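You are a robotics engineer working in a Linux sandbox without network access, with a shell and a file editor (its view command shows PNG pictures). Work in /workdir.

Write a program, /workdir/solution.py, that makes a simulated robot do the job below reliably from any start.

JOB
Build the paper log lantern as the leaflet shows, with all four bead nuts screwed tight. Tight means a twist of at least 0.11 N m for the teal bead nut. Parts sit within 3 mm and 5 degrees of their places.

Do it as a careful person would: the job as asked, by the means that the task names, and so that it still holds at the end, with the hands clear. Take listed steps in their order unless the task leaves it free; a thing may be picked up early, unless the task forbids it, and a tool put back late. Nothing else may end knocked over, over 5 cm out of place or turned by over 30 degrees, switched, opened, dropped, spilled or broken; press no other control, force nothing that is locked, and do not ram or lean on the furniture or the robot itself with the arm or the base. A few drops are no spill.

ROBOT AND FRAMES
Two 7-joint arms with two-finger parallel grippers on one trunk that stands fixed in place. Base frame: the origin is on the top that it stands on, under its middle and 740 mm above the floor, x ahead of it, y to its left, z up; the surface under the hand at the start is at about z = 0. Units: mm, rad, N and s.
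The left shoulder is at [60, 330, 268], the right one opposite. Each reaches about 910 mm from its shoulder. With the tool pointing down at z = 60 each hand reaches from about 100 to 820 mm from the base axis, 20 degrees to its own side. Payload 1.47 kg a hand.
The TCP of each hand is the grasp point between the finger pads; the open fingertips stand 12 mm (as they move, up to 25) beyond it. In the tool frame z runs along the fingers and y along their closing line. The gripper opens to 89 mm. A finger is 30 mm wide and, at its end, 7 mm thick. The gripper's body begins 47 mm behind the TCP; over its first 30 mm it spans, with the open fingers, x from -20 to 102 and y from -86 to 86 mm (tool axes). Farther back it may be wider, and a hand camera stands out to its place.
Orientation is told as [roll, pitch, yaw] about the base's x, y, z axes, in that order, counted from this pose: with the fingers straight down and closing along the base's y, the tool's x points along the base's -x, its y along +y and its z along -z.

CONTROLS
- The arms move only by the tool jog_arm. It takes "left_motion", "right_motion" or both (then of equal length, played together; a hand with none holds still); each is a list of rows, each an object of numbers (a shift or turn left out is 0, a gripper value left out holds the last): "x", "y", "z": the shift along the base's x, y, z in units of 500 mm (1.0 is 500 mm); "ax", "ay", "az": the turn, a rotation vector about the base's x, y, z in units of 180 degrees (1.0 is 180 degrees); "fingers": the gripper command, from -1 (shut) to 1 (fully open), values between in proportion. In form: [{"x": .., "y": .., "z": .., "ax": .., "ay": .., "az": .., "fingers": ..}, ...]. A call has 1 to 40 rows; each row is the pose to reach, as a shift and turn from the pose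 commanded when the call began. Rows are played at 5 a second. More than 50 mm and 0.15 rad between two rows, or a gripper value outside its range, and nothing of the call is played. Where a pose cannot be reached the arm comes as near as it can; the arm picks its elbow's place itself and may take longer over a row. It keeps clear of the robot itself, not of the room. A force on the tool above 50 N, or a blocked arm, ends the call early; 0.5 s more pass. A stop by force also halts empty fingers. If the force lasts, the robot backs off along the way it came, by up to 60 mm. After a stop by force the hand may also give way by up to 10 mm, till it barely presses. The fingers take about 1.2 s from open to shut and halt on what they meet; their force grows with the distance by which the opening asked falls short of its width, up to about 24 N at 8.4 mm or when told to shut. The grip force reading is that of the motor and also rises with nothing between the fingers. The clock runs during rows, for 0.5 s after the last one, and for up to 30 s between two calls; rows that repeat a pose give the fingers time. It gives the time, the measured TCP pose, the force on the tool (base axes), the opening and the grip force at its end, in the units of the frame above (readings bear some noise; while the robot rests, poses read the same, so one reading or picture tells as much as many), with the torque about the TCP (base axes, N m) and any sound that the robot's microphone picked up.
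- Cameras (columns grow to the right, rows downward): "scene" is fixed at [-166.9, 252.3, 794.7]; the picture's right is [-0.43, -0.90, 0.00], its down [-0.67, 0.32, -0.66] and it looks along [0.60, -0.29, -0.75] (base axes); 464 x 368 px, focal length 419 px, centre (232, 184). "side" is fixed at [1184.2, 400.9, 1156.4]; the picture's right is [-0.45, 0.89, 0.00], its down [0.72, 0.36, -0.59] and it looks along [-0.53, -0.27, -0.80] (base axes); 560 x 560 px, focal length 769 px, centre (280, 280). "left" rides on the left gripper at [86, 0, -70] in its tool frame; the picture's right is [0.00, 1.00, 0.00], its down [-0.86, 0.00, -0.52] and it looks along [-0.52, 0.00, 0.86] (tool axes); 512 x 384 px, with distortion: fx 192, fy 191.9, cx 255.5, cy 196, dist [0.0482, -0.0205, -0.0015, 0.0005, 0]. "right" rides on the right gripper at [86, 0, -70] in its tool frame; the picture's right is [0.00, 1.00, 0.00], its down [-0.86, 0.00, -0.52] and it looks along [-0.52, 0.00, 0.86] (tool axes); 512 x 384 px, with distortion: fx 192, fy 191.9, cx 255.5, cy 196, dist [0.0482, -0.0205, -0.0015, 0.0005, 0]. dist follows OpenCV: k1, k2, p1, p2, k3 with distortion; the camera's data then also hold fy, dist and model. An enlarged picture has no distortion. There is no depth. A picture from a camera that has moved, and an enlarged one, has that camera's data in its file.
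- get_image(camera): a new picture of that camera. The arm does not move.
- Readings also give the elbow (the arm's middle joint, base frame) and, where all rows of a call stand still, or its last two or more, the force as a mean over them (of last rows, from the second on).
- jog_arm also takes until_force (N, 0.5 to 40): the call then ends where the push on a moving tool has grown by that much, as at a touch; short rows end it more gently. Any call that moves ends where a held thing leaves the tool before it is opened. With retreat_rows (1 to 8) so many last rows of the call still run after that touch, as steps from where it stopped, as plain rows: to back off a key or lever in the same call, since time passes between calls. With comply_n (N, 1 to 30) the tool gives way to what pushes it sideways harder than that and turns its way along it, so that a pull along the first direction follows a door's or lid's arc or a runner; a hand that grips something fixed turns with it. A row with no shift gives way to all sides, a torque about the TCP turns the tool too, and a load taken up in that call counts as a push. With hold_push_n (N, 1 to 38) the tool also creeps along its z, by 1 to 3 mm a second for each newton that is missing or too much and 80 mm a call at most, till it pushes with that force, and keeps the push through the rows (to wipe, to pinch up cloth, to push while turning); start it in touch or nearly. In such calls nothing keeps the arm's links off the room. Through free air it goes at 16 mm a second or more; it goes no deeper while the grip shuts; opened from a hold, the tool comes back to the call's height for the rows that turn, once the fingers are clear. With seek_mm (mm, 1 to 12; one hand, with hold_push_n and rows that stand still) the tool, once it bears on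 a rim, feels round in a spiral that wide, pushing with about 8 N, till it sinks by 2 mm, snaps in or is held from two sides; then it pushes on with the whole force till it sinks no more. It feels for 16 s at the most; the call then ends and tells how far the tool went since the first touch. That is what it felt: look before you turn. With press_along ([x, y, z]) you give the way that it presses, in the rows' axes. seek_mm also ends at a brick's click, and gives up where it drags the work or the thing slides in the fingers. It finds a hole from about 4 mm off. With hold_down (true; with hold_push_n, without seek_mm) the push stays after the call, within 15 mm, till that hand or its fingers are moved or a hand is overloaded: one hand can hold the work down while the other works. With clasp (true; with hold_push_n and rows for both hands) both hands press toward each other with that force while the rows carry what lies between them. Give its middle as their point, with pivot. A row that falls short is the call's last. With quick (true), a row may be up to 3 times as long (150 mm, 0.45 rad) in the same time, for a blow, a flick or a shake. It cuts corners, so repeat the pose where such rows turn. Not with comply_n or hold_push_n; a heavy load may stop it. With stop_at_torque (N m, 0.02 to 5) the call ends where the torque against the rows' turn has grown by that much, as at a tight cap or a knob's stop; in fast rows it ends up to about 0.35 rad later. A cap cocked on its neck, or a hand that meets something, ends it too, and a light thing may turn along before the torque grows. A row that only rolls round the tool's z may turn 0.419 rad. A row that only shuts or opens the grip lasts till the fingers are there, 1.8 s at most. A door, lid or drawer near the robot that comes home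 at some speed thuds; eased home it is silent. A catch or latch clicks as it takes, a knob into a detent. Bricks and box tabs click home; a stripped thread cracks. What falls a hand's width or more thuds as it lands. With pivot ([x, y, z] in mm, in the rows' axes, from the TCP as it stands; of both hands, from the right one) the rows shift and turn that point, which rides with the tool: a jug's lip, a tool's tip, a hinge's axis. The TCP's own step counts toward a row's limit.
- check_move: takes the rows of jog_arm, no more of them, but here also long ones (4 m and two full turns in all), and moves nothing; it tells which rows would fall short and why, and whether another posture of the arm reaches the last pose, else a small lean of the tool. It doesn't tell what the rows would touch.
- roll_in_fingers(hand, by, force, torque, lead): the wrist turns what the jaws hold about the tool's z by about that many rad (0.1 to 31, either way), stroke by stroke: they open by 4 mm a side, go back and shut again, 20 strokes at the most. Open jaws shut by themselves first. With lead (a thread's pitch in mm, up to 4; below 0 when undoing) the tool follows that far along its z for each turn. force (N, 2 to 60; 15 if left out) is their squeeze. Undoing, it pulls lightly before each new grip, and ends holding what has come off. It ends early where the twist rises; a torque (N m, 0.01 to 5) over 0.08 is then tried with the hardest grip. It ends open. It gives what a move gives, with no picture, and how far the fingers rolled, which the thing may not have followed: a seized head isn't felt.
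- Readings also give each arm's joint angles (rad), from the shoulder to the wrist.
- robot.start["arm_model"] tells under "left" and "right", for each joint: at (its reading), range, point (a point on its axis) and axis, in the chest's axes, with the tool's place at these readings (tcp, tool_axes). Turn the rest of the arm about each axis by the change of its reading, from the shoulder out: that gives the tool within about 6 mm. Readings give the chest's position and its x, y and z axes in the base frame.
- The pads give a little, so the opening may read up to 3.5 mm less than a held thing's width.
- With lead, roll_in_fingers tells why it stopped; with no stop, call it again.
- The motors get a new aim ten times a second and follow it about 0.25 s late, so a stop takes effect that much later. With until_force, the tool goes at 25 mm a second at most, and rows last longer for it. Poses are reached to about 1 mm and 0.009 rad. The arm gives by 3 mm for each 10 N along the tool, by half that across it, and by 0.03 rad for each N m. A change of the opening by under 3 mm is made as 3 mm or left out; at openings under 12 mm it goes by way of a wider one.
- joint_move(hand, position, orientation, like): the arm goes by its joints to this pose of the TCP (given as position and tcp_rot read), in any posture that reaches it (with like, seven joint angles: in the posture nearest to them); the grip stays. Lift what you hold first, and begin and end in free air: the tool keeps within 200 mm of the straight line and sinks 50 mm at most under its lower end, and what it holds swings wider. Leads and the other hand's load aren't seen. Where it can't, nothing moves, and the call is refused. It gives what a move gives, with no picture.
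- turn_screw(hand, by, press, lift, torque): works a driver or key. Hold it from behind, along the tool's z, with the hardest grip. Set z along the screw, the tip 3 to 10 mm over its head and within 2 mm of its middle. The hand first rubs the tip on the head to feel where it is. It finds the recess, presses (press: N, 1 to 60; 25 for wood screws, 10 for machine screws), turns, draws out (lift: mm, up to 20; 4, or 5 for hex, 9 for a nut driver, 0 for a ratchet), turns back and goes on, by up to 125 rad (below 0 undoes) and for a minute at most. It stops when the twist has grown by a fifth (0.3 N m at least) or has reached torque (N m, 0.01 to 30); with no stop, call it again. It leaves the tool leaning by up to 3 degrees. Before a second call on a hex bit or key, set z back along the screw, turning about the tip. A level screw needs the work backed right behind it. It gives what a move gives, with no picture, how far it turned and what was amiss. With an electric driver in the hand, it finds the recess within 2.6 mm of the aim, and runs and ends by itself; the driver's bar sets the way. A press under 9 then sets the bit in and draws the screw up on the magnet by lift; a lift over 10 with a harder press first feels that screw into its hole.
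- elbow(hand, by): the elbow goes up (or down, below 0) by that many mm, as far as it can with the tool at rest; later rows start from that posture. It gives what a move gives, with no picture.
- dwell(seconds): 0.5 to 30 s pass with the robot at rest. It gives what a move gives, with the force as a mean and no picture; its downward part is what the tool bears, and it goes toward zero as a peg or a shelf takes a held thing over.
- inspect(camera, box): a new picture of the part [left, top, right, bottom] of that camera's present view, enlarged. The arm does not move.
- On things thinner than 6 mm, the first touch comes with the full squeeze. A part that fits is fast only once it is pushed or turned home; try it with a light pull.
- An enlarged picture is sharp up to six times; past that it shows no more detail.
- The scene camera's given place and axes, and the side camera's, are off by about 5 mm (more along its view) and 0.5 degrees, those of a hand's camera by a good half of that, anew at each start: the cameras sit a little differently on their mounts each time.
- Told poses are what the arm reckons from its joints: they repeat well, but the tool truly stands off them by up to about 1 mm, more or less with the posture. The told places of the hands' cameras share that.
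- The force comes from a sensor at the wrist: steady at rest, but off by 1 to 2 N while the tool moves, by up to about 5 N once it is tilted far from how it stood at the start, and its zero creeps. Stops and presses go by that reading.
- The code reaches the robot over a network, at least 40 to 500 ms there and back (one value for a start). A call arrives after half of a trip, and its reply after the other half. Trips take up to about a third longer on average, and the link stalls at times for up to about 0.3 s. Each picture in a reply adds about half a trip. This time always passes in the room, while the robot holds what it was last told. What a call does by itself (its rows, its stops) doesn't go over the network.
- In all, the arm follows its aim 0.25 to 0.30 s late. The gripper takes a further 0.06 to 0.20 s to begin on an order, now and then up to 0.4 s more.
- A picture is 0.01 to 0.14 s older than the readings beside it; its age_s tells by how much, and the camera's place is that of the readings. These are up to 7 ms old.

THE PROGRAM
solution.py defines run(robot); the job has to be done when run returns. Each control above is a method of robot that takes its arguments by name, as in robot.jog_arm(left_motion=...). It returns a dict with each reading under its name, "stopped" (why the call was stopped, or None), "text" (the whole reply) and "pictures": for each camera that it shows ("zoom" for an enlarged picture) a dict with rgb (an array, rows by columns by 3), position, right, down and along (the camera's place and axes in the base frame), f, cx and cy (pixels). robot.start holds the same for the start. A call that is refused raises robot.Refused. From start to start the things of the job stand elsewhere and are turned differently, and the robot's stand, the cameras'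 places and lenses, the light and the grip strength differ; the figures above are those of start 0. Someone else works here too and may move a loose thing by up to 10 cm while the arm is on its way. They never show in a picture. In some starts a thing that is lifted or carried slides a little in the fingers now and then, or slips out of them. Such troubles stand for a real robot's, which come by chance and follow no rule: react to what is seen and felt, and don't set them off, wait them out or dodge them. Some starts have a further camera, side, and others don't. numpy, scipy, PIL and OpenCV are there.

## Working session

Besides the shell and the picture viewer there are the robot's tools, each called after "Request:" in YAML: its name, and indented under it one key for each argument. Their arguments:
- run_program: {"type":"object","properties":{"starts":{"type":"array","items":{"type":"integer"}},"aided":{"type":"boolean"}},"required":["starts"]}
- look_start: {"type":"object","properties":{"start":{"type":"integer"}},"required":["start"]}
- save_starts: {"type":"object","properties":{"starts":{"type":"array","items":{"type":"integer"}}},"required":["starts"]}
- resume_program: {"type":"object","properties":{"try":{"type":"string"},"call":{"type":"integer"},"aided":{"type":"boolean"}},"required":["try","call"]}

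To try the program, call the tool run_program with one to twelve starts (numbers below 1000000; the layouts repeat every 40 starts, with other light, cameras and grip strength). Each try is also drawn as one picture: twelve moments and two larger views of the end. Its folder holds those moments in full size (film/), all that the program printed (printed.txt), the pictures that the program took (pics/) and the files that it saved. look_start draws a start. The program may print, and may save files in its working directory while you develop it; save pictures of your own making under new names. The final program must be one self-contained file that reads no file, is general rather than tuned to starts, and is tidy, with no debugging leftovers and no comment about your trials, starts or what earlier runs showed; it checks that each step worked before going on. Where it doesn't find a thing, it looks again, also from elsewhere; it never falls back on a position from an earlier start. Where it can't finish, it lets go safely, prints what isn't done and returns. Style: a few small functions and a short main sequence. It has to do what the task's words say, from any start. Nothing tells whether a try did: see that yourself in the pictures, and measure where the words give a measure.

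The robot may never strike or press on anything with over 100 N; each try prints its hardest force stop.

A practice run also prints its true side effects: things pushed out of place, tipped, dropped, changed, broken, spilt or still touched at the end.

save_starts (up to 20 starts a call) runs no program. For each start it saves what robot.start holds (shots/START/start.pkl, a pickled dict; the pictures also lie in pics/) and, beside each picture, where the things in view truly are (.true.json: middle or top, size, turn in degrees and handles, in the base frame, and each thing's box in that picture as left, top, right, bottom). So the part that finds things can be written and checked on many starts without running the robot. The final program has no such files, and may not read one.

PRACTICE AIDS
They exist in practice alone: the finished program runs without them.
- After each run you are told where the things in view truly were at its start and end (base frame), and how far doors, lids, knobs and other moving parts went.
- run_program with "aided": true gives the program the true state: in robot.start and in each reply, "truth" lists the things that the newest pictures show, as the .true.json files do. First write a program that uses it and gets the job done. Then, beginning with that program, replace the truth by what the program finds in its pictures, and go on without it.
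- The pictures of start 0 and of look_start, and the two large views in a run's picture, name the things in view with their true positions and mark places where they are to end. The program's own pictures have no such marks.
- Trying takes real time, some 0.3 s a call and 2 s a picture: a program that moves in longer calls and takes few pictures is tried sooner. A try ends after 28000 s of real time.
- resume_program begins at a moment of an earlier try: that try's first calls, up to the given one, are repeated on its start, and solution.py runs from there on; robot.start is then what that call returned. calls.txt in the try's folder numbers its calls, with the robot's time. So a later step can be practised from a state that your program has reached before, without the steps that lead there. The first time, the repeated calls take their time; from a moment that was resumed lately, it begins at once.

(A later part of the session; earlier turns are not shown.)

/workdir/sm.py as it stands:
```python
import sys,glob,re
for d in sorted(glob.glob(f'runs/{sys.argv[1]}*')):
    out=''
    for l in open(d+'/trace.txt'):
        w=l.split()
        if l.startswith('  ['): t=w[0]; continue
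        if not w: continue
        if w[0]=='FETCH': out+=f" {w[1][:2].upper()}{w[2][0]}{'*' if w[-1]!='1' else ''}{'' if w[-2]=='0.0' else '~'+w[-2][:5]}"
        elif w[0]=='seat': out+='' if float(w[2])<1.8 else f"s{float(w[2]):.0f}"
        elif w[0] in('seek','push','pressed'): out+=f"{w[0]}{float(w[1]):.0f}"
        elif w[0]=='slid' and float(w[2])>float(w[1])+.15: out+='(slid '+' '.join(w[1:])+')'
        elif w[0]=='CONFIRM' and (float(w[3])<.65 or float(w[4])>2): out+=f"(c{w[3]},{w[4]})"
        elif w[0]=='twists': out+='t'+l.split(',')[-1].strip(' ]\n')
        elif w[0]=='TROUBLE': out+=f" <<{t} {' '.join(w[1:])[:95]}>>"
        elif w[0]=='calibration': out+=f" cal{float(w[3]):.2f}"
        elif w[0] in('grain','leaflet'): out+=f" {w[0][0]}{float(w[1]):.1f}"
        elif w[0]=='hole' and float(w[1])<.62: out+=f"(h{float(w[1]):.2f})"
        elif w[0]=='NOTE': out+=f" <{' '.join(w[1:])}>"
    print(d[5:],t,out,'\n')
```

Request:
run_program:
  starts: [81,82,87,58,61,63,66,73,77,78,94,71]
  aided: true

```text
start 81: the program ran to its end; ended at 1729 s after 846 calls; force stops 0; side effects: none; picture: runs/027_start81/film.png
truly, at the start (base frame, mm): lantern base middle [252.0, 265.0, 48.0], turned 79.0 degrees; battery tea light middle [348.0, 429.0, 18.0], turned -81.0 degrees; red card shade middle [230.0, 122.0, 30.0], turned 86.0 degrees; gold paper log middle [277.0, 372.0, 8.0], turned -4.0 degrees; gold paper log middle [234.0, 413.0, 8.0], turned 0.0 degrees; brown paper log middle [282.0, -45.0, 8.0], turned -73.0 degrees; brown paper log middle [327.0, 59.0, 8.0], turned 8.0 degrees; gold paper log middle [180.0, 491.0, 8.0], turned -22.0 degrees; gold paper log middle [237.0, 621.0, 8.0], turned -162.0 degrees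; brown paper log middle [458.0, -98.0, 8.0], turned -136.0 degrees; brown paper log middle [73.0, 91.0, 8.0], turned -82.0 degrees; lantern top frame middle [415.0, 239.0, 30.0], turned -86.0 degrees; teal bead nut middle [489.0, 529.0, 11.0], turned 42.0 degrees; teal bead nut middle [449.0, 382.0, 11.0], turned -34.0 degrees; teal bead nut middle [354.0, -49.0, 11.0], turned 179.0 degrees; teal bead nut middle [426.0, 46.0, 11.0], turned -102.0 degrees
truly, at the end (base frame, mm): lantern base middle [414.0, 649.0, 48.0], turned 144.0 degrees; battery tea light middle [414.0, 650.0, 32.0], turned -71.0 degrees; red card shade middle [414.0, 650.0, 44.0], turned 172.0 degrees; gold paper log middle [442.0, 687.0, 22.0], turned -36.0 degrees; gold paper log middle [386.0, 611.0, 54.0], turned -36.0 degrees; brown paper log middle [376.0, 677.0, 38.0], turned 54.0 degrees; brown paper log middle [451.0, 622.0, 70.0], turned -126.0 degrees; gold paper log middle [441.0, 687.0, 54.0], turned -36.0 degrees; gold paper log middle [386.0, 612.0, 22.0], turned 144.0 degrees; brown paper log middle [452.0, 621.0, 38.0], turned -126.0 degrees; brown paper log middle [376.0, 677.0, 70.0], turned 54.0 degrees; lantern top frame middle [413.0, 649.0, 108.0], turned -36.0 degrees; teal bead nut middle [403.0, 715.0, 95.0], turned 122.0 degrees; teal bead nut middle [348.0, 639.0, 95.0], turned -8.0 degrees; teal bead nut middle [479.0, 660.0, 95.0], turned -60.0 degrees; teal bead nut middle [424.0, 584.0, 95.0], turned 12.0 degrees
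trouble: the arm did not get to its place (stopped (left hand): the held thing left the tool; the commanded pose is now the measured one)
the lantern is built

start 82: the program ran to its end; ended at 1533 s after 787 calls; force stops 0; side effects: none; picture: runs/027_start82/film.png
truly, at the start (base frame, mm): lantern base middle [291.0, -268.0, 48.0], turned 39.0 degrees; battery tea light middle [30.0, -188.0, 18.0], turned -151.0 degrees; red card shade middle [583.0, -528.0, 30.0], turned -116.0 degrees; gold paper log middle [242.0, -77.0, 8.0], turned 44.0 degrees; gold paper log middle [158.0, -371.0, 8.0], turned -127.0 degrees; brown paper log middle [383.0, -383.0, 8.0], turned 68.0 degrees; brown paper log middle [353.0, -536.0, 8.0], turned 37.0 degrees; gold paper log middle [276.0, 53.0, 8.0], turned -123.0 degrees; gold paper log middle [125.0, -228.0, 8.0], turned 76.0 degrees; brown paper log middle [628.0, -396.0, 8.0], turned -139.0 degrees; brown paper log middle [488.0, -407.0, 8.0], turned 60.0 degrees; lantern top frame middle [441.0, -147.0, 30.0], turned -40.0 degrees; teal bead nut middle [178.0, -53.0, 11.0], turned -34.0 degrees; teal bead nut middle [308.0, -8.0, 11.0], turned 128.0 degrees; teal bead nut middle [588.0, -369.0, 11.0], turned 69.0 degrees; teal bead nut middle [481.0, -574.0, 11.0], turned 136.0 degrees
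truly, at the end (base frame, mm): lantern base middle [378.0, -681.0, 48.0], turned -48.0 degrees; battery tea light middle [378.0, -682.0, 32.0], turned -169.0 degrees; red card shade middle [378.0, -682.0, 44.0], turned -164.0 degrees; gold paper log middle [343.0, -713.0, 22.0], turned -48.0 degrees; gold paper log middle [344.0, -712.0, 54.0], turned -48.0 degrees; brown paper log middle [410.0, -716.0, 70.0], turned 42.0 degrees; brown paper log middle [410.0, -716.0, 38.0], turned 42.0 degrees; gold paper log middle [414.0, -650.0, 22.0], turned 132.0 degrees; gold paper log middle [413.0, -650.0, 54.0], turned 132.0 degrees; brown paper log middle [348.0, -646.0, 70.0], turned -138.0 degrees; brown paper log middle [347.0, -646.0, 38.0], turned 42.0 degrees; lantern top frame middle [379.0, -682.0, 108.0], turned 132.0 degrees; teal bead nut middle [375.0, -748.0, 95.0], turned -174.0 degrees; teal bead nut middle [312.0, -678.0, 95.0], turned 7.0 degrees; teal bead nut middle [445.0, -685.0, 95.0], turned 33.0 degrees; teal bead nut middle [382.0, -615.0, 95.0], turned 91.0 degrees
trouble: the fingers did not shut on the gold log
trouble: the gold log is gone from its place
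trouble: the top frame has shifted in the fingers
the lantern is built

start 87: the program ran to its end; ended at 1513 s after 799 calls; force stops 0; side effects: none; picture: runs/027_start87/film.png
truly, at the start (base frame, mm): lantern base middle [234.0, 389.0, 48.0], turned -18.0 degrees; battery tea light middle [471.0, 236.0, 18.0], turned -39.0 degrees; red card shade middle [266.0, -48.0, 30.0], turned 151.0 degrees; gold paper log middle [650.0, 299.0, 8.0], turned 58.0 degrees; gold paper log middle [466.0, 370.0, 8.0], turned 116.0 degrees; brown paper log middle [224.0, 182.0, 8.0], turned -41.0 degrees; brown paper log middle [266.0, 63.0, 8.0], turned -135.0 degrees; gold paper log middle [481.0, 579.0, 8.0], turned 96.0 degrees; gold paper log middle [360.0, 512.0, 8.0], turned -50.0 degrees; brown paper log middle [192.0, 141.0, 8.0], turned -40.0 degrees; brown paper log middle [72.0, 182.0, 8.0], turned 40.0 degrees; lantern top frame middle [414.0, 152.0, 30.0], turned -135.0 degrees; teal bead nut middle [359.0, 256.0, 11.0], turned -49.0 degrees; teal bead nut middle [520.0, 419.0, 11.0], turned 48.0 degrees; teal bead nut middle [339.0, 48.0, 11.0], turned 99.0 degrees; teal bead nut middle [103.0, -3.0, 11.0], turned -164.0 degrees
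truly, at the end (base frame, mm): lantern base middle [625.0, 548.0, 48.0], turned -31.0 degrees; battery tea light middle [625.0, 547.0, 32.0], turned -9.0 degrees; red card shade middle [625.0, 548.0, 44.0], turned -135.0 degrees; gold paper log middle [601.0, 507.0, 22.0], turned 150.0 degrees; gold paper log middle [648.0, 588.0, 22.0], turned 150.0 degrees; brown paper log middle [584.0, 572.0, 38.0], turned 60.0 degrees; brown paper log middle [666.0, 524.0, 38.0], turned -121.0 degrees; gold paper log middle [602.0, 508.0, 54.0], turned 149.0 degrees; gold paper log middle [649.0, 588.0, 54.0], turned -31.0 degrees; brown paper log middle [665.0, 524.0, 70.0], turned 59.0 degrees; brown paper log middle [584.0, 572.0, 70.0], turned 59.0 degrees; lantern top frame middle [624.0, 548.0, 108.0], turned -31.0 degrees; teal bead nut middle [642.0, 483.0, 95.0], turned -51.0 degrees; teal bead nut middle [561.0, 531.0, 95.0], turned -6.0 degrees; teal bead nut middle [689.0, 564.0, 95.0], turned 123.0 degrees; teal bead nut middle [608.0, 612.0, 95.0], turned -47.0 degrees
trouble: the brown log is out of this hand's reach
trouble: the hand did not get to its place (None)
the lantern is built

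start 58: the program ran to its end; ended at 1775 s after 864 calls; force stops 0; side effects: none; picture: runs/027_start58/film.png
truly, at the start (base frame, mm): lantern base middle [259.0, 238.0, 48.0], turned -134.0 degrees; battery tea light middle [426.0, 260.0, 18.0], turned 119.0 degrees; red card shade middle [301.0, -2.0, 30.0], turned 27.0 degrees; gold paper log middle [325.0, 391.0, 8.0], turned -157.0 degrees; gold paper log middle [595.0, 405.0, 8.0], turned 140.0 degrees; brown paper log middle [151.0, 182.0, 8.0], turned -52.0 degrees; brown paper log middle [95.0, 154.0, 8.0], turned -38.0 degrees; gold paper log middle [490.0, 379.0, 8.0], turned 79.0 degrees; gold paper log middle [331.0, 570.0, 8.0], turned 93.0 degrees; brown paper log middle [96.0, 38.0, 8.0], turned -50.0 degrees; brown paper log middle [92.0, -105.0, 8.0], turned 100.0 degrees; lantern top frame middle [378.0, 117.0, 30.0], turned -135.0 degrees; teal bead nut middle [395.0, 343.0, 11.0], turned -92.0 degrees; teal bead nut middle [476.0, 233.0, 11.0], turned -67.0 degrees; teal bead nut middle [20.0, 119.0, 11.0], turned -20.0 degrees; teal bead nut middle [266.0, 73.0, 11.0], turned -142.0 degrees
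truly, at the end (base frame, mm): lantern base middle [476.0, 599.0, 48.0], turned -93.0 degrees; battery tea light middle [476.0, 599.0, 32.0], turned 163.0 degrees; red card shade middle [475.0, 600.0, 44.0], turned 113.0 degrees; gold paper log middle [522.0, 596.0, 54.0], turned -93.0 degrees; gold paper log middle [429.0, 602.0, 22.0], turned 87.0 degrees; brown paper log middle [479.0, 646.0, 38.0], turned -3.0 degrees; brown paper log middle [473.0, 552.0, 38.0], turned -3.0 degrees; gold paper log middle [428.0, 602.0, 54.0], turned 87.0 degrees; gold paper log middle [523.0, 596.0, 22.0], turned 87.0 degrees; brown paper log middle [472.0, 552.0, 70.0], turned -4.0 degrees; brown paper log middle [478.0, 645.0, 70.0], turned 176.0 degrees; lantern top frame middle [475.0, 599.0, 108.0], turned -94.0 degrees; teal bead nut middle [520.0, 549.0, 95.0], turned -82.0 degrees; teal bead nut middle [432.0, 649.0, 95.0], turned -21.0 degrees; teal bead nut middle [525.0, 643.0, 95.0], turned 141.0 degrees; teal bead nut middle [426.0, 555.0, 95.0], turned -82.0 degrees
trouble: the fingers did not shut on the brown log
trouble: the brown log is out of this hand's reach
trouble: the arm did not get to its place (stopped (left hand): the held thing left the tool; the commanded pose is now the measured one)
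trouble: the brown log is out of this hand's reach
trouble: the hand did not get to its place (stopped in row 7 (left hand): the held thing left the tool; the commanded pose is now the measured one)
the lantern is built

start 61: the program ran to its end; ended at 1464 s after 843 calls; force stops 0; side effects: none; picture: runs/027_start61/film.png
truly, at the start (base frame, mm): lantern base middle [230.0, 272.0, 48.0], turned -133.0 degrees; battery tea light middle [546.0, 249.0, 18.0], turned -21.0 degrees; red card shade middle [255.0, 58.0, 30.0], turned 48.0 degrees; gold paper log middle [676.0, 292.0, 8.0], turned -118.0 degrees; gold paper log middle [356.0, 356.0, 8.0], turned -43.0 degrees; brown paper log middle [166.0, 135.0, 8.0], turned 117.0 degrees; brown paper log middle [248.0, -158.0, 8.0], turned 157.0 degrees; gold paper log middle [483.0, 239.0, 8.0], turned 135.0 degrees; gold paper log middle [462.0, 539.0, 8.0], turned 167.0 degrees; brown paper log middle [141.0, 15.0, 8.0], turned -42.0 degrees; brown paper log middle [86.0, -80.0, 8.0], turned -88.0 degrees; lantern top frame middle [407.0, 105.0, 30.0], turned 134.0 degrees; teal bead nut middle [386.0, 236.0, 11.0], turned 136.0 degrees; teal bead nut middle [328.0, -24.0, 11.0], turned 51.0 degrees; teal bead nut middle [48.0, 146.0, 11.0], turned 123.0 degrees; teal bead nut middle [136.0, -173.0, 11.0], turned -51.0 degrees
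truly, at the end (base frame, mm): lantern base middle [441.0, 682.0, 48.0], turned -70.0 degrees; red card shade middle [441.0, 682.0, 44.0], turned 129.0 degrees; gold paper log middle [397.0, 666.0, 22.0], turned -70.0 degrees; gold paper log middle [485.0, 698.0, 54.0], turned -69.0 degrees; brown paper log middle [457.0, 638.0, 70.0], turned -160.0 degrees; brown paper log middle [457.0, 638.0, 38.0], turned 21.0 degrees; gold paper log middle [397.0, 667.0, 54.0], turned 110.0 degrees; gold paper log middle [485.0, 699.0, 22.0], turned 110.0 degrees; brown paper log middle [424.0, 726.0, 38.0], turned 20.0 degrees; brown paper log middle [424.0, 726.0, 70.0], turned 20.0 degrees; lantern top frame middle [441.0, 682.0, 108.0], turned 110.0 degrees; teal bead nut middle [501.0, 655.0, 95.0], turned 164.0 degrees; teal bead nut middle [380.0, 710.0, 95.0], turned -46.0 degrees; teal bead nut middle [469.0, 743.0, 95.0], turned -107.0 degrees; teal bead nut middle [413.0, 622.0, 95.0], turned -71.0 degrees; ball of twine middle [215.0, -478.0, 35.0], turned -121.0 degrees
trouble: the brown log has shifted in the fingers
trouble: the arm did not get to its place (stopped (left hand): the held thing left the tool; the commanded pose is now the measured one)
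trouble: the bead nut lies otherwise than it seemed
the lantern is built

start 63: the program ran to its end; ended at 1465 s after 788 calls; force stops 0; side effects: none; picture: runs/027_start63/film.png
truly, at the start (base frame, mm): lantern base middle [226.0, 263.0, 48.0], turned -89.0 degrees; battery tea light middle [335.0, 428.0, 18.0], turned -52.0 degrees; red card shade middle [516.0, -40.0, 30.0], turned 106.0 degrees; gold paper log middle [180.0, 405.0, 8.0], turned -36.0 degrees; gold paper log middle [443.0, 355.0, 8.0], turned -5.0 degrees; brown paper log middle [287.0, 150.0, 8.0], turned 8.0 degrees; brown paper log middle [275.0, 91.0, 8.0], turned 1.0 degrees; gold paper log middle [459.0, 611.0, 8.0], turned -167.0 degrees; gold paper log middle [251.0, 542.0, 8.0], turned 109.0 degrees; brown paper log middle [120.0, 162.0, 8.0], turned 88.0 degrees; brown paper log middle [374.0, 31.0, 8.0], turned 82.0 degrees; lantern top frame middle [444.0, 252.0, 30.0], turned -94.0 degrees; teal bead nut middle [444.0, 410.0, 11.0], turned 15.0 degrees; teal bead nut middle [450.0, 478.0, 11.0], turned 23.0 degrees; teal bead nut middle [339.0, -156.0, 11.0], turned -168.0 degrees; teal bead nut middle [340.0, -90.0, 11.0], turned 44.0 degrees
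truly, at the end (base frame, mm): lantern base middle [239.0, -28.0, 48.0], turned -135.0 degrees; battery tea light middle [239.0, -28.0, 32.0], turned -157.0 degrees; red card shade middle [239.0, -29.0, 44.0], turned 56.0 degrees; gold paper log middle [271.0, -62.0, 54.0], turned 44.0 degrees; gold paper log middle [205.0, 5.0, 54.0], turned -136.0 degrees; brown paper log middle [206.0, -61.0, 70.0], turned -46.0 degrees; brown paper log middle [272.0, 5.0, 38.0], turned -45.0 degrees; gold paper log middle [206.0, 6.0, 22.0], turned 45.0 degrees; gold paper log middle [272.0, -61.0, 22.0], turned 45.0 degrees; brown paper log middle [272.0, 5.0, 70.0], turned 135.0 degrees; brown paper log middle [206.0, -61.0, 38.0], turned -45.0 degrees; lantern top frame middle [239.0, -27.0, 108.0], turned -135.0 degrees; teal bead nut middle [239.0, 38.0, 95.0], turned 15.0 degrees; teal bead nut middle [238.0, -94.0, 95.0], turned -136.0 degrees; teal bead nut middle [172.0, -28.0, 95.0], turned 120.0 degrees; teal bead nut middle [305.0, -28.0, 95.0], turned 34.0 degrees
trouble: the hand did not get to its place (stopped in row 9 (left hand): the force on the tool changed by as much as was asked; the commanded pose now lies on the row's line, as far along as the tool got)
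trouble: the base is not where it was seen
the lantern is built

start 66: the program ran to its end; ended at 1313 s after 755 calls; force stops 0; side effects: none; picture: runs/027_start66/film.png
truly, at the start (base frame, mm): lantern base middle [211.0, 137.0, 48.0], turned -15.0 degrees; battery tea light middle [325.0, 384.0, 18.0], turned 67.0 degrees; red card shade middle [469.0, 21.0, 30.0], turned -130.0 degrees; gold paper log middle [198.0, 300.0, 8.0], turned 20.0 degrees; gold paper log middle [365.0, 502.0, 8.0], turned 8.0 degrees; brown paper log middle [273.0, 30.0, 8.0], turned 1.0 degrees; brown paper log middle [287.0, -42.0, 8.0], turned 28.0 degrees; gold paper log middle [381.0, 248.0, 8.0], turned 168.0 degrees; gold paper log middle [173.0, 487.0, 8.0], turned 105.0 degrees; brown paper log middle [505.0, -110.0, 8.0], turned -60.0 degrees; brown paper log middle [251.0, -184.0, 8.0], turned 43.0 degrees; lantern top frame middle [446.0, 141.0, 30.0], turned -91.0 degrees; teal bead nut middle [409.0, 390.0, 11.0], turned -128.0 degrees; teal bead nut middle [358.0, 318.0, 11.0], turned 3.0 degrees; teal bead nut middle [359.0, -116.0, 11.0], turned -99.0 degrees; teal bead nut middle [170.0, -99.0, 11.0], turned -137.0 degrees
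truly, at the end (base frame, mm): lantern base middle [272.0, 649.0, 48.0], turned 97.0 degrees; battery tea light middle [272.0, 649.0, 32.0], turned 90.0 degrees; red card shade middle [272.0, 649.0, 44.0], turned -3.0 degrees; gold paper log middle [318.0, 654.0, 54.0], turned 97.0 degrees; gold paper log middle [319.0, 654.0, 22.0], turned 97.0 degrees; brown paper log middle [266.0, 695.0, 38.0], turned -172.0 degrees; brown paper log middle [278.0, 602.0, 70.0], turned -173.0 degrees; gold paper log middle [225.0, 643.0, 22.0], turned -83.0 degrees; gold paper log middle [225.0, 643.0, 54.0], turned 98.0 degrees; brown paper log middle [266.0, 695.0, 70.0], turned 8.0 degrees; brown paper log middle [278.0, 601.0, 38.0], turned -173.0 degrees; lantern top frame middle [273.0, 648.0, 108.0], turned -83.0 degrees; teal bead nut middle [312.0, 701.0, 95.0], turned -109.0 degrees; teal bead nut middle [231.0, 596.0, 95.0], turned 45.0 degrees; teal bead nut middle [325.0, 608.0, 95.0], turned -166.0 degrees; teal bead nut middle [219.0, 689.0, 95.0], turned -10.0 degrees
trouble: the fingers did not shut on the gold log
the lantern is built

start 73: the program ran to its end; ended at 1712 s after 833 calls; force stops 0; side effects: ln nut is still touched; picture: runs/027_start73/film.png
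truly, at the start (base frame, mm): lantern base middle [234.0, 333.0, 48.0], turned -44.0 degrees; battery tea light middle [274.0, 518.0, 18.0], turned -23.0 degrees; red card shade middle [267.0, -59.0, 30.0], turned 79.0 degrees; gold paper log middle [459.0, 352.0, 8.0], turned 142.0 degrees; gold paper log middle [607.0, 419.0, 8.0], turned -115.0 degrees; brown paper log middle [243.0, 157.0, 8.0], turned -36.0 degrees; brown paper log middle [156.0, 158.0, 8.0], turned -30.0 degrees; gold paper log middle [658.0, 297.0, 8.0], turned 64.0 degrees; gold paper log middle [536.0, 232.0, 8.0], turned 93.0 degrees; brown paper log middle [94.0, 138.0, 8.0], turned -52.0 degrees; brown paper log middle [61.0, 60.0, 8.0], turned 150.0 degrees; lantern top frame middle [414.0, 152.0, 30.0], turned -135.0 degrees; teal bead nut middle [312.0, 227.0, 11.0], turned 82.0 degrees; teal bead nut middle [395.0, 22.0, 11.0], turned -122.0 degrees; teal bead nut middle [327.0, 28.0, 11.0], turned -134.0 degrees; teal bead nut middle [91.0, -59.0, 11.0], turned -86.0 degrees
truly, at the end (base frame, mm): lantern base middle [-94.0, 663.0, 316.0], turned 59.0 degrees; battery tea light middle [-99.0, 672.0, 304.0], turned 87.0 degrees; red card shade middle [-95.0, 664.0, 313.0], turned -101.0 degrees; gold paper log middle [-141.0, 688.0, 320.0], turned -121.0 degrees; gold paper log middle [-53.0, 649.0, 297.0], turned 59.0 degrees; brown paper log middle [-75.0, 704.0, 330.0], turned 166.0 degrees; brown paper log middle [-66.0, 684.0, 354.0], turned 166.0 degrees; gold paper log middle [-132.0, 668.0, 343.0], turned -121.0 degrees; gold paper log middle [-61.0, 669.0, 274.0], turned -122.0 degrees; brown paper log middle [-118.0, 633.0, 287.0], turned 167.0 degrees; brown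 paper log middle [-109.0, 613.0, 310.0], turned -14.0 degrees; lantern top frame middle [-77.0, 625.0, 360.0], turned 59.0 degrees; teal bead nut middle [312.0, 227.0, 11.0], turned 82.0 degrees; teal bead nut middle [-97.0, 675.0, 400.0], turned -86.0 degrees; teal bead nut middle [-63.0, 588.0, 305.0], turned 33.0 degrees; teal bead nut middle [91.0, -59.0, 11.0], turned -86.0 degrees
trouble: the base is not where it was seen
trouble: the base is nowhere to be seen
trouble: the base is nowhere to be seen
trouble: the base is nowhere to be seen
trouble: the base is nowhere to be seen
trouble: the base is nowhere to be seen
trouble: the base is nowhere to be seen
trouble: the base is nowhere to be seen
trouble: the base is nowhere to be seen
trouble: the base is nowhere to be seen
trouble: the base is nowhere to be seen
trouble: the base is nowhere to be seen
trouble: the base is nowhere to be seen
trouble: the base is nowhere to be seen
trouble: the base is nowhere to be seen
trouble: the base is nowhere to be seen
trouble: the base is nowhere to be seen
trouble: the base is nowhere to be seen
trouble: the base is nowhere to be seen
trouble: the base is nowhere to be seen
not done: bead nut, bead nut, bead nut

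start 77: the program ran to its end; ended at 1598 s after 900 calls; force stops 0; side effects: none; picture: runs/027_start77/film.png
truly, at the start (base frame, mm): lantern base middle [284.0, 254.0, 48.0], turned 3.0 degrees; battery tea light middle [341.0, 526.0, 18.0], turned 125.0 degrees; red card shade middle [214.0, -49.0, 30.0], turned -162.0 degrees; gold paper log middle [489.0, 464.0, 8.0], turned -133.0 degrees; gold paper log middle [143.0, 595.0, 8.0], turned 75.0 degrees; brown paper log middle [429.0, 53.0, 8.0], turned 8.0 degrees; brown paper log middle [242.0, 91.0, 8.0], turned 0.0 degrees; gold paper log middle [193.0, 431.0, 8.0], turned 148.0 degrees; gold paper log middle [404.0, 606.0, 8.0], turned -153.0 degrees; brown paper log middle [240.0, 51.0, 8.0], turned 0.0 degrees; brown paper log middle [355.0, -47.0, 8.0], turned 178.0 degrees; lantern top frame middle [454.0, 164.0, 30.0], turned -87.0 degrees; teal bead nut middle [232.0, 546.0, 11.0], turned -157.0 degrees; teal bead nut middle [360.0, 373.0, 11.0], turned 120.0 degrees; teal bead nut middle [463.0, -42.0, 11.0], turned 163.0 degrees; teal bead nut middle [376.0, -126.0, 11.0], turned 0.0 degrees
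truly, at the end (base frame, mm): lantern base middle [347.0, -269.0, 48.0], turned -125.0 degrees; red card shade middle [348.0, -269.0, 44.0], turned -167.0 degrees; gold paper log middle [386.0, -296.0, 22.0], turned 54.0 degrees; gold paper log middle [385.0, -296.0, 54.0], turned -125.0 degrees; brown paper log middle [375.0, -231.0, 38.0], turned -35.0 degrees; brown paper log middle [320.0, -307.0, 70.0], turned -36.0 degrees; gold paper log middle [309.0, -242.0, 54.0], turned 55.0 degrees; gold paper log middle [309.0, -242.0, 22.0], turned 55.0 degrees; brown paper log middle [374.0, -232.0, 70.0], turned -35.0 degrees; brown paper log middle [320.0, -308.0, 38.0], turned 145.0 degrees; lantern top frame middle [347.0, -270.0, 108.0], turned -125.0 degrees; teal bead nut middle [412.0, -258.0, 95.0], turned 15.0 degrees; teal bead nut middle [281.0, -280.0, 95.0], turned 108.0 degrees; teal bead nut middle [336.0, -204.0, 95.0], turned -173.0 degrees; teal bead nut middle [358.0, -335.0, 95.0], turned 35.0 degrees
trouble: the hand did not get to its place (stopped in row 6 (right hand): the held thing left the tool; the commanded pose is now the measured one)
trouble: the arm did not get to its place (stopped (left hand): the held thing left the tool; the commanded pose is now the measured one)
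trouble: the bead nut lies otherwise than it seemed
trouble: the bead nut lies otherwise than it seemed
trouble: the bead nut lies otherwise than it seemed
the lantern is built

start 78: the program ran to its end; ended at 1611 s after 748 calls; force stops 0; side effects: none; picture: runs/027_start78/film.png
truly, at the start (base frame, mm): lantern base middle [298.0, -267.0, 48.0], turned -45.0 degrees; battery tea light middle [125.0, 102.0, 18.0], turned 41.0 degrees; red card shade middle [487.0, -229.0, 30.0], turned 41.0 degrees; gold paper log middle [170.0, -190.0, 8.0], turned -131.0 degrees; gold paper log middle [318.0, -80.0, 8.0], turned 45.0 degrees; brown paper log middle [231.0, -478.0, 8.0], turned -69.0 degrees; brown paper log middle [622.0, -295.0, 8.0], turned -166.0 degrees; gold paper log middle [188.0, -48.0, 8.0], turned 35.0 degrees; gold paper log middle [310.0, 40.0, 8.0], turned 117.0 degrees; brown paper log middle [541.0, -388.0, 8.0], turned -31.0 degrees; brown paper log middle [414.0, -425.0, 8.0], turned -77.0 degrees; lantern top frame middle [410.0, -131.0, 30.0], turned -38.0 degrees; teal bead nut middle [281.0, -61.0, 11.0], turned -37.0 degrees; teal bead nut middle [186.0, 41.0, 11.0], turned -20.0 degrees; teal bead nut middle [568.0, -567.0, 11.0], turned -41.0 degrees; teal bead nut middle [448.0, -570.0, 11.0], turned 110.0 degrees
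truly, at the end (base frame, mm): lantern base middle [384.0, -694.0, 48.0], turned -121.0 degrees; battery tea light middle [384.0, -695.0, 32.0], turned -65.0 degrees; red card shade middle [384.0, -695.0, 44.0], turned -20.0 degrees; gold paper log middle [424.0, -718.0, 54.0], turned 59.0 degrees; gold paper log middle [344.0, -671.0, 54.0], turned 60.0 degrees; brown paper log middle [408.0, -654.0, 70.0], turned -31.0 degrees; brown paper log middle [407.0, -654.0, 38.0], turned 149.0 degrees; gold paper log middle [424.0, -718.0, 22.0], turned -121.0 degrees; gold paper log middle [344.0, -670.0, 22.0], turned 60.0 degrees; brown paper log middle [360.0, -735.0, 70.0], turned -31.0 degrees; brown paper log middle [360.0, -736.0, 38.0], turned -30.0 degrees; lantern top frame middle [383.0, -694.0, 108.0], turned -121.0 degrees; teal bead nut middle [448.0, -678.0, 95.0], turned 134.0 degrees; teal bead nut middle [367.0, -630.0, 95.0], turned -26.0 degrees; teal bead nut middle [319.0, -711.0, 95.0], turned -122.0 degrees; teal bead nut middle [400.0, -759.0, 95.0], turned 90.0 degrees
the lantern is built

start 94: the program ran to its end; ended at 603 s after 281 calls; force stops 0; side effects: none; picture: runs/027_start94/film.png
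truly, at the start (base frame, mm): lantern base middle [519.0, 106.0, 48.0], turned 89.0 degrees; battery tea light middle [322.0, -192.0, 18.0], turned 70.0 degrees; red card shade middle [105.0, -17.0, 30.0], turned -168.0 degrees; gold paper log middle [857.0, 54.0, 8.0], turned -101.0 degrees; gold paper log middle [632.0, -28.0, 8.0], turned -100.0 degrees; brown paper log middle [368.0, 165.0, 8.0], turned -140.0 degrees; brown paper log middle [356.0, 14.0, 8.0], turned -114.0 degrees; gold paper log middle [752.0, -102.0, 8.0], turned -29.0 degrees; gold paper log middle [751.0, 115.0, 8.0], turned -124.0 degrees; brown paper log middle [232.0, 34.0, 8.0], turned -73.0 degrees; brown paper log middle [75.0, -136.0, 8.0], turned -154.0 degrees; lantern top frame middle [459.0, -164.0, 30.0], turned -92.0 degrees; teal bead nut middle [612.0, -160.0, 11.0], turned -157.0 degrees; teal bead nut middle [515.0, -66.0, 11.0], turned 20.0 degrees; teal bead nut middle [253.0, -80.0, 11.0], turned -130.0 degrees; teal bead nut middle [88.0, 70.0, 11.0], turned -45.0 degrees
truly, at the end (base frame, mm): lantern base middle [519.0, 106.0, 48.0], turned 89.0 degrees; battery tea light middle [519.0, 106.0, 32.0], turned 113.0 degrees; red card shade middle [520.0, 105.0, 44.0], turned -125.0 degrees; gold paper log middle [857.0, 54.0, 8.0], turned -101.0 degrees; gold paper log middle [472.0, 107.0, 22.0], turned -92.0 degrees; brown paper log middle [520.0, 153.0, 38.0], turned 179.0 degrees; brown paper log middle [518.0, 59.0, 38.0], turned 178.0 degrees; gold paper log middle [472.0, 107.0, 54.0], turned -91.0 degrees; gold paper log middle [565.0, 104.0, 22.0], turned -91.0 degrees; brown paper log middle [232.0, 34.0, 8.0], turned -73.0 degrees; brown paper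 log middle [75.0, -136.0, 8.0], turned -154.0 degrees; lantern top frame middle [459.0, -164.0, 30.0], turned -92.0 degrees; teal bead nut middle [612.0, -160.0, 11.0], turned -157.0 degrees; teal bead nut middle [515.0, -66.0, 11.0], turned 20.0 degrees; teal bead nut middle [253.0, -80.0, 11.0], turned -130.0 degrees; teal bead nut middle [88.0, 70.0, 11.0], turned -45.0 degrees
trouble: the hand did not get to its place (stopped in row 10 (left hand): the force on the tool changed by as much as was asked; the commanded pose now lies on the row's line, as far along as the tool got)
trouble: no hand reaches a gold log
trouble: no hand reaches a gold log
trouble: no hand reaches a gold log
trouble: no hand reaches a gold log
trouble: no hand reaches a gold log
trouble: no hand reaches a gold log
trouble: no hand reaches a gold log
trouble: no hand reaches a gold log
trouble: no hand reaches a gold log
trouble: no hand reaches a gold log
not done: gold log, brown log, brown log, top frame, bead nut, bead nut, bead nut, bead nut

start 71: the program ran to its end; ended at 1263 s after 712 calls; force stops 0; side effects: none; picture: runs/027_start71/film.png
truly, at the start (base frame, mm): lantern base middle [184.0, -29.0, 48.0], turned 162.0 degrees; battery tea light middle [473.0, -168.0, 18.0], turned -74.0 degrees; red card shade middle [440.0, -303.0, 30.0], turned -171.0 degrees; gold paper log middle [409.0, 50.0, 8.0], turned 9.0 degrees; gold paper log middle [293.0, 313.0, 8.0], turned 134.0 degrees; brown paper log middle [173.0, -167.0, 8.0], turned -14.0 degrees; brown paper log middle [276.0, -220.0, 8.0], turned 0.0 degrees; gold paper log middle [188.0, 152.0, 8.0], turned 28.0 degrees; gold paper log middle [137.0, 231.0, 8.0], turned -11.0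 degrees; brown paper log middle [190.0, -288.0, 8.0], turned 170.0 degrees; brown paper log middle [328.0, -360.0, 8.0], turned -87.0 degrees; lantern top frame middle [463.0, -58.0, 30.0], turned -95.0 degrees; teal bead nut middle [400.0, 162.0, 11.0], turned 32.0 degrees; teal bead nut middle [316.0, -68.0, 11.0], turned -118.0 degrees; teal bead nut middle [221.0, -342.0, 11.0], turned 10.0 degrees; teal bead nut middle [364.0, -469.0, 11.0], turned -5.0 degrees
truly, at the end (base frame, mm): lantern base middle [190.0, -30.0, 48.0], turned 157.0 degrees; battery tea light middle [190.0, -30.0, 32.0], turned -4.0 degrees; red card shade middle [191.0, -30.0, 44.0], turned -118.0 degrees; gold paper log middle [172.0, -73.0, 54.0], turned -23.0 degrees; gold paper log middle [173.0, -73.0, 22.0], turned 157.0 degrees; brown paper log middle [233.0, -48.0, 38.0], turned 67.0 degrees; brown paper log middle [147.0, -12.0, 38.0], turned -113.0 degrees; gold paper log middle [208.0, 14.0, 22.0], turned -22.0 degrees; gold paper log middle [208.0, 13.0, 54.0], turned -22.0 degrees; brown paper log middle [147.0, -12.0, 70.0], turned 68.0 degrees; brown paper log middle [233.0, -48.0, 70.0], turned 67.0 degrees; lantern top frame middle [190.0, -30.0, 108.0], turned 157.0 degrees; teal bead nut middle [129.0, -55.0, 95.0], turned 172.0 degrees; teal bead nut middle [252.0, -5.0, 95.0], turned -137.0 degrees; teal bead nut middle [165.0, 32.0, 95.0], turned 8.0 degrees; teal bead nut middle [215.0, -91.0, 95.0], turned 103.0 degrees
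the lantern is built
```

```bash
cd /workdir && python sm.py 027 | cut -c1-400 && wc -l src/*.py && ls
```

```text
027_start58 [1775.0]  l7.9 cal0.86 cal0.82 LIls2seek-0 g2.0 SHl GOl GOl BRl <<[331.3] the fingers did not shut on the brown log>> BRl <<[338.2] the brown log is out of this hand's reach>> BRr* BRl BRl* BRl <<[577.3] the arm did not get to its place (stopped (left hand): the held thing left the tool; the comman>>(c0.37,2.5) BRl <<[611.5] the brown log is out of this hand's reach>> BRr* BRl GOl GOl 

027_start61 [1463.7]  l8.4 cal0.86 cal0.81 LIl g2.6 SHl GOls17push0 GOl BRl BRl <<[339.8] the brown log has shifted in the fingers>> BRl GOls19seek-10 GOl BRr* BRl BRl* BRl FRls16seek0 NUls4seek-1t0.22 NUlt0.19 NUl <<[1059.5] the arm did not get to its place (stopped (left hand): the held thing left the tool; the comman>>(c0.22,2.8)(c0.24,4.2)(c0.15,1.6) NUl <<[1092.1] the bead nut lies otherwise 

027_start63 [1464.9]  l6.0 cal0.80 cal0.88 LIl g2.7 SHl(slid 0.23 0.6 [ 4.9 -1.5 -11.3])s10(slid 0.71 0.99 [-3.6 1.1 -4.9]) GOls18seek-10 GOl <<[321.1] the hand did not get to its place (stopped in row 9 (left hand): the force on the tool changed >> GOl BRl BRl GOl GOr* GOr BRr(c0.41,3.2) BRr* BRr FRl NUls5seek-1t0.23 NUls4seek-1t0.21 <<[1119.5] the base is not where it was seen>>(c0.54,3.6)t0.25 

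027_start66 [1313.3]  l7.9 cal0.86 cal0.87 LIl g0.3 SHl GOl GOls18push1 BRls18seek-10 BRls19seek-10 GOr* GOl GOl* <<[523.7] the fingers did not shut on the gold log>> GOl* GOl BRl BRls18push-0 FRl NUls4seek-1t0.23 NUlt0.24 NUl(slid 0.77 0.93 [-1.2 0.9 1.1])s5seek1t0.27 NUlt0.23 

027_start71 [1262.8]  l7.7 cal0.85 cal0.87 LIrs4seek-0 g0.4 SHr GOrs18push17 GOr BRl BRl GOl GOr* GOrs18push0 BRr BRl* BRl FRl NUlt0.2 NUls4seek-0t0.23 NUrs4seek-1t0.31 NUl* NUlt0.24 

027_start73 [1711.5]  l7.8 cal0.85 cal0.89 LIl g0.3 SHl GOls18push1 GOl BRls19seek-9 BRr* BRl GOls18seek-9 GOl BRr* BRl BRl* BRl FRl NUls3seek-1t0.19 NUl(slid 0.76 0.96 [-0.7 -0.5 2. ])s2push2s6seek2push2 <<[999.1] the base is not where it was seen>> <<[1040.7] the base is nowhere to be seen>> <<[1079.5] the base is nowhere to be seen>> <<[1117.0] the base is nowhere to be seen>> <<[1155.1] the ba

027_start77 [1598.1]  l9.1 cal0.87 cal0.87 LIl g2.1 SHl GOl* GOr GOl(slid 0.71 0.99 [-1.4 0.1 -2.2]) BRl BRl GOl* GOr GOl* GOl(slid 0.77 0.99 [-0.2 0.3 -2. ]) BRl BRl FRl(slid 0.48 0.74 [-1.9 0.6 4.6]) NUrt0.23 NUr <<[892.4] the hand did not get to its place (stopped in row 6 (right hand): the held thing left the tool;>>(c0.11,2.8)(c0.13,4.9)(c0.04,1.8) NUls3seek-0t0.2 NUl <<[1110.0] the arm did n

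027_start78 [1610.6]  l9.9 cal0.87 cal0.85 LIr g0.4 SHr GOr GOr BRr BRr GOr* GOr GOl* GOr BRr BRr* BRr FRr NUrs4seek-0t0.21 NUrt0.21 NUrt0.24 NUrs4seek-0t0.21 

027_start81 [1728.7]  l6.7 cal0.81 cal0.83 LIl g1.8 SHl GOl GOl* GOls17push0(c0.31,2.3) BRl BRl(slid 0.8 0.97 [ 0.9 -0.4 -3.1]) GOl* GOl GOl* GOl BRl BRr* BRl FRl NUls4seek-1t0.26 NUl <<[1129.6] the arm did not get to its place (stopped (left hand): the held thing left the tool; the comman>>(c0.22,2.7)(c0.17,1.8)(c0.13,2.1) NUl(slid 0.74 0.92 [-0.3 0. 1.5])s3seek-1t0.2 NUlt0.19 NUls3push-0t0.25 

027_start82 [1532.7]  l7.3 cal0.85 cal0.86 LIl* LIrs2seek-0 g2.9 SHr GOr(c0.33,4.0) GOr <<[349.9] the fingers did not shut on the gold log>> GOr <<[356.9] the gold log is gone from its place>>(c0.3,4.3) GOr BRr BRr GOl* GOr GOl* GOr BRr BRr FRr <<[841.2] the top frame has shifted in the fingers>> FRr NUrs4seek-1t0.23 NUrs4seek-1t0.21 NUrt0.22 NUrt0.22 

027_start87 [1512.9]  l9.0 cal0.87 cal0.87 LIl g0.3 SHl GOl GOl BRl <<[277.5] the brown log is out of this hand's reach>>(c0.32,3.0) BRl BRr* BRl GOl GOl BRr* BRl BRr* BRl(c0.22,0.7) FRl NUls4seek-1t0.23 NUl(slid 0.76 0.96 [-1.4 0.2 1.3])s4seek1 <<[1040.4] the hand did not get to its place (None)>>(c0.65,3.2)t0.19 NUlt0.22 NUl*(h0.60) NUlt0.25 

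027_start94 [602.8]  l6.7 cal0.85 cal0.87 LIr* LIr g0.3 SHl GOl GOl* GOl <<[351.4] the hand did not get to its place (stopped in row 10 (left hand): the force on the tool changed>> GOl BRl BRl GOr* GOr <<[585.8] no hand reaches a gold log>> <<[585.8] no hand reaches a gold log>> <<[585.8] no hand reaches a gold log>> <<[585.8] no hand reaches a gold log>> <<[585.8] no hand reaches a gold log>> <<[

   53 src/10_geom.py
   81 src/20_shapes.py
  143 src/30_fit.py
  106 src/35_spot.py
   74 src/40_chain.py
   95 src/45_body.py
  122 src/50_arm.py
  212 src/60_plan.py
  256 src/70_look.py
  170 src/80_work.py
  243 src/85_build.py
 1555 total
__pycache__
build.sh
cal1.py
cal2.py
colstat.py
dbg.py
dettest.py
dettest2.py
exp1.py
exp2.py
exp_drop.py
exp_head.py
exp_nut.py
exp_off.py
exp_res.py
exp_topple.py
fits_021_start12.pkl
fits_021_start3.pkl
fits_023_start41.pkl
fits_023_start42.pkl
fits_023_start43.pkl
fits_023_start44.pkl
fits_023_start45.pkl
fits_023_start46.pkl
fits_023_start48.pkl
fits_023_start54.pkl
fitsheet.py
h1.py
h2.py
heldset.py
kin0.py
layplot.py
leaf.pkl
leafscores.txt
leafview.py
logreach.py
lt1.py
lt2.py
mem.txt
o1.txt
o2.txt
pics
plantest.py
plantest2.py
plantest3.py
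plantest4.py
plantest5.py
restgap.py
runs
shapefit.py
shapefit2.py
shots
sim.py
sim2.py
sim3.py
simA.txt
simB.txt
sim_a.txt
sim_b.txt
sm.py
solution.py
src
src_023
src_024
start0
state12.pkl
t1.py
t10.py
t11.py
t12.py
t13.py
t14.py
t15.py
t16.py
t17.py
t18.py
t19.py
t2.py
t20.py
t3.py
t4.py
t5.py
t6.py
t7.py
t8.py
t9.py
tools.py
toppled.pkl
tr.sh
trace.py
```

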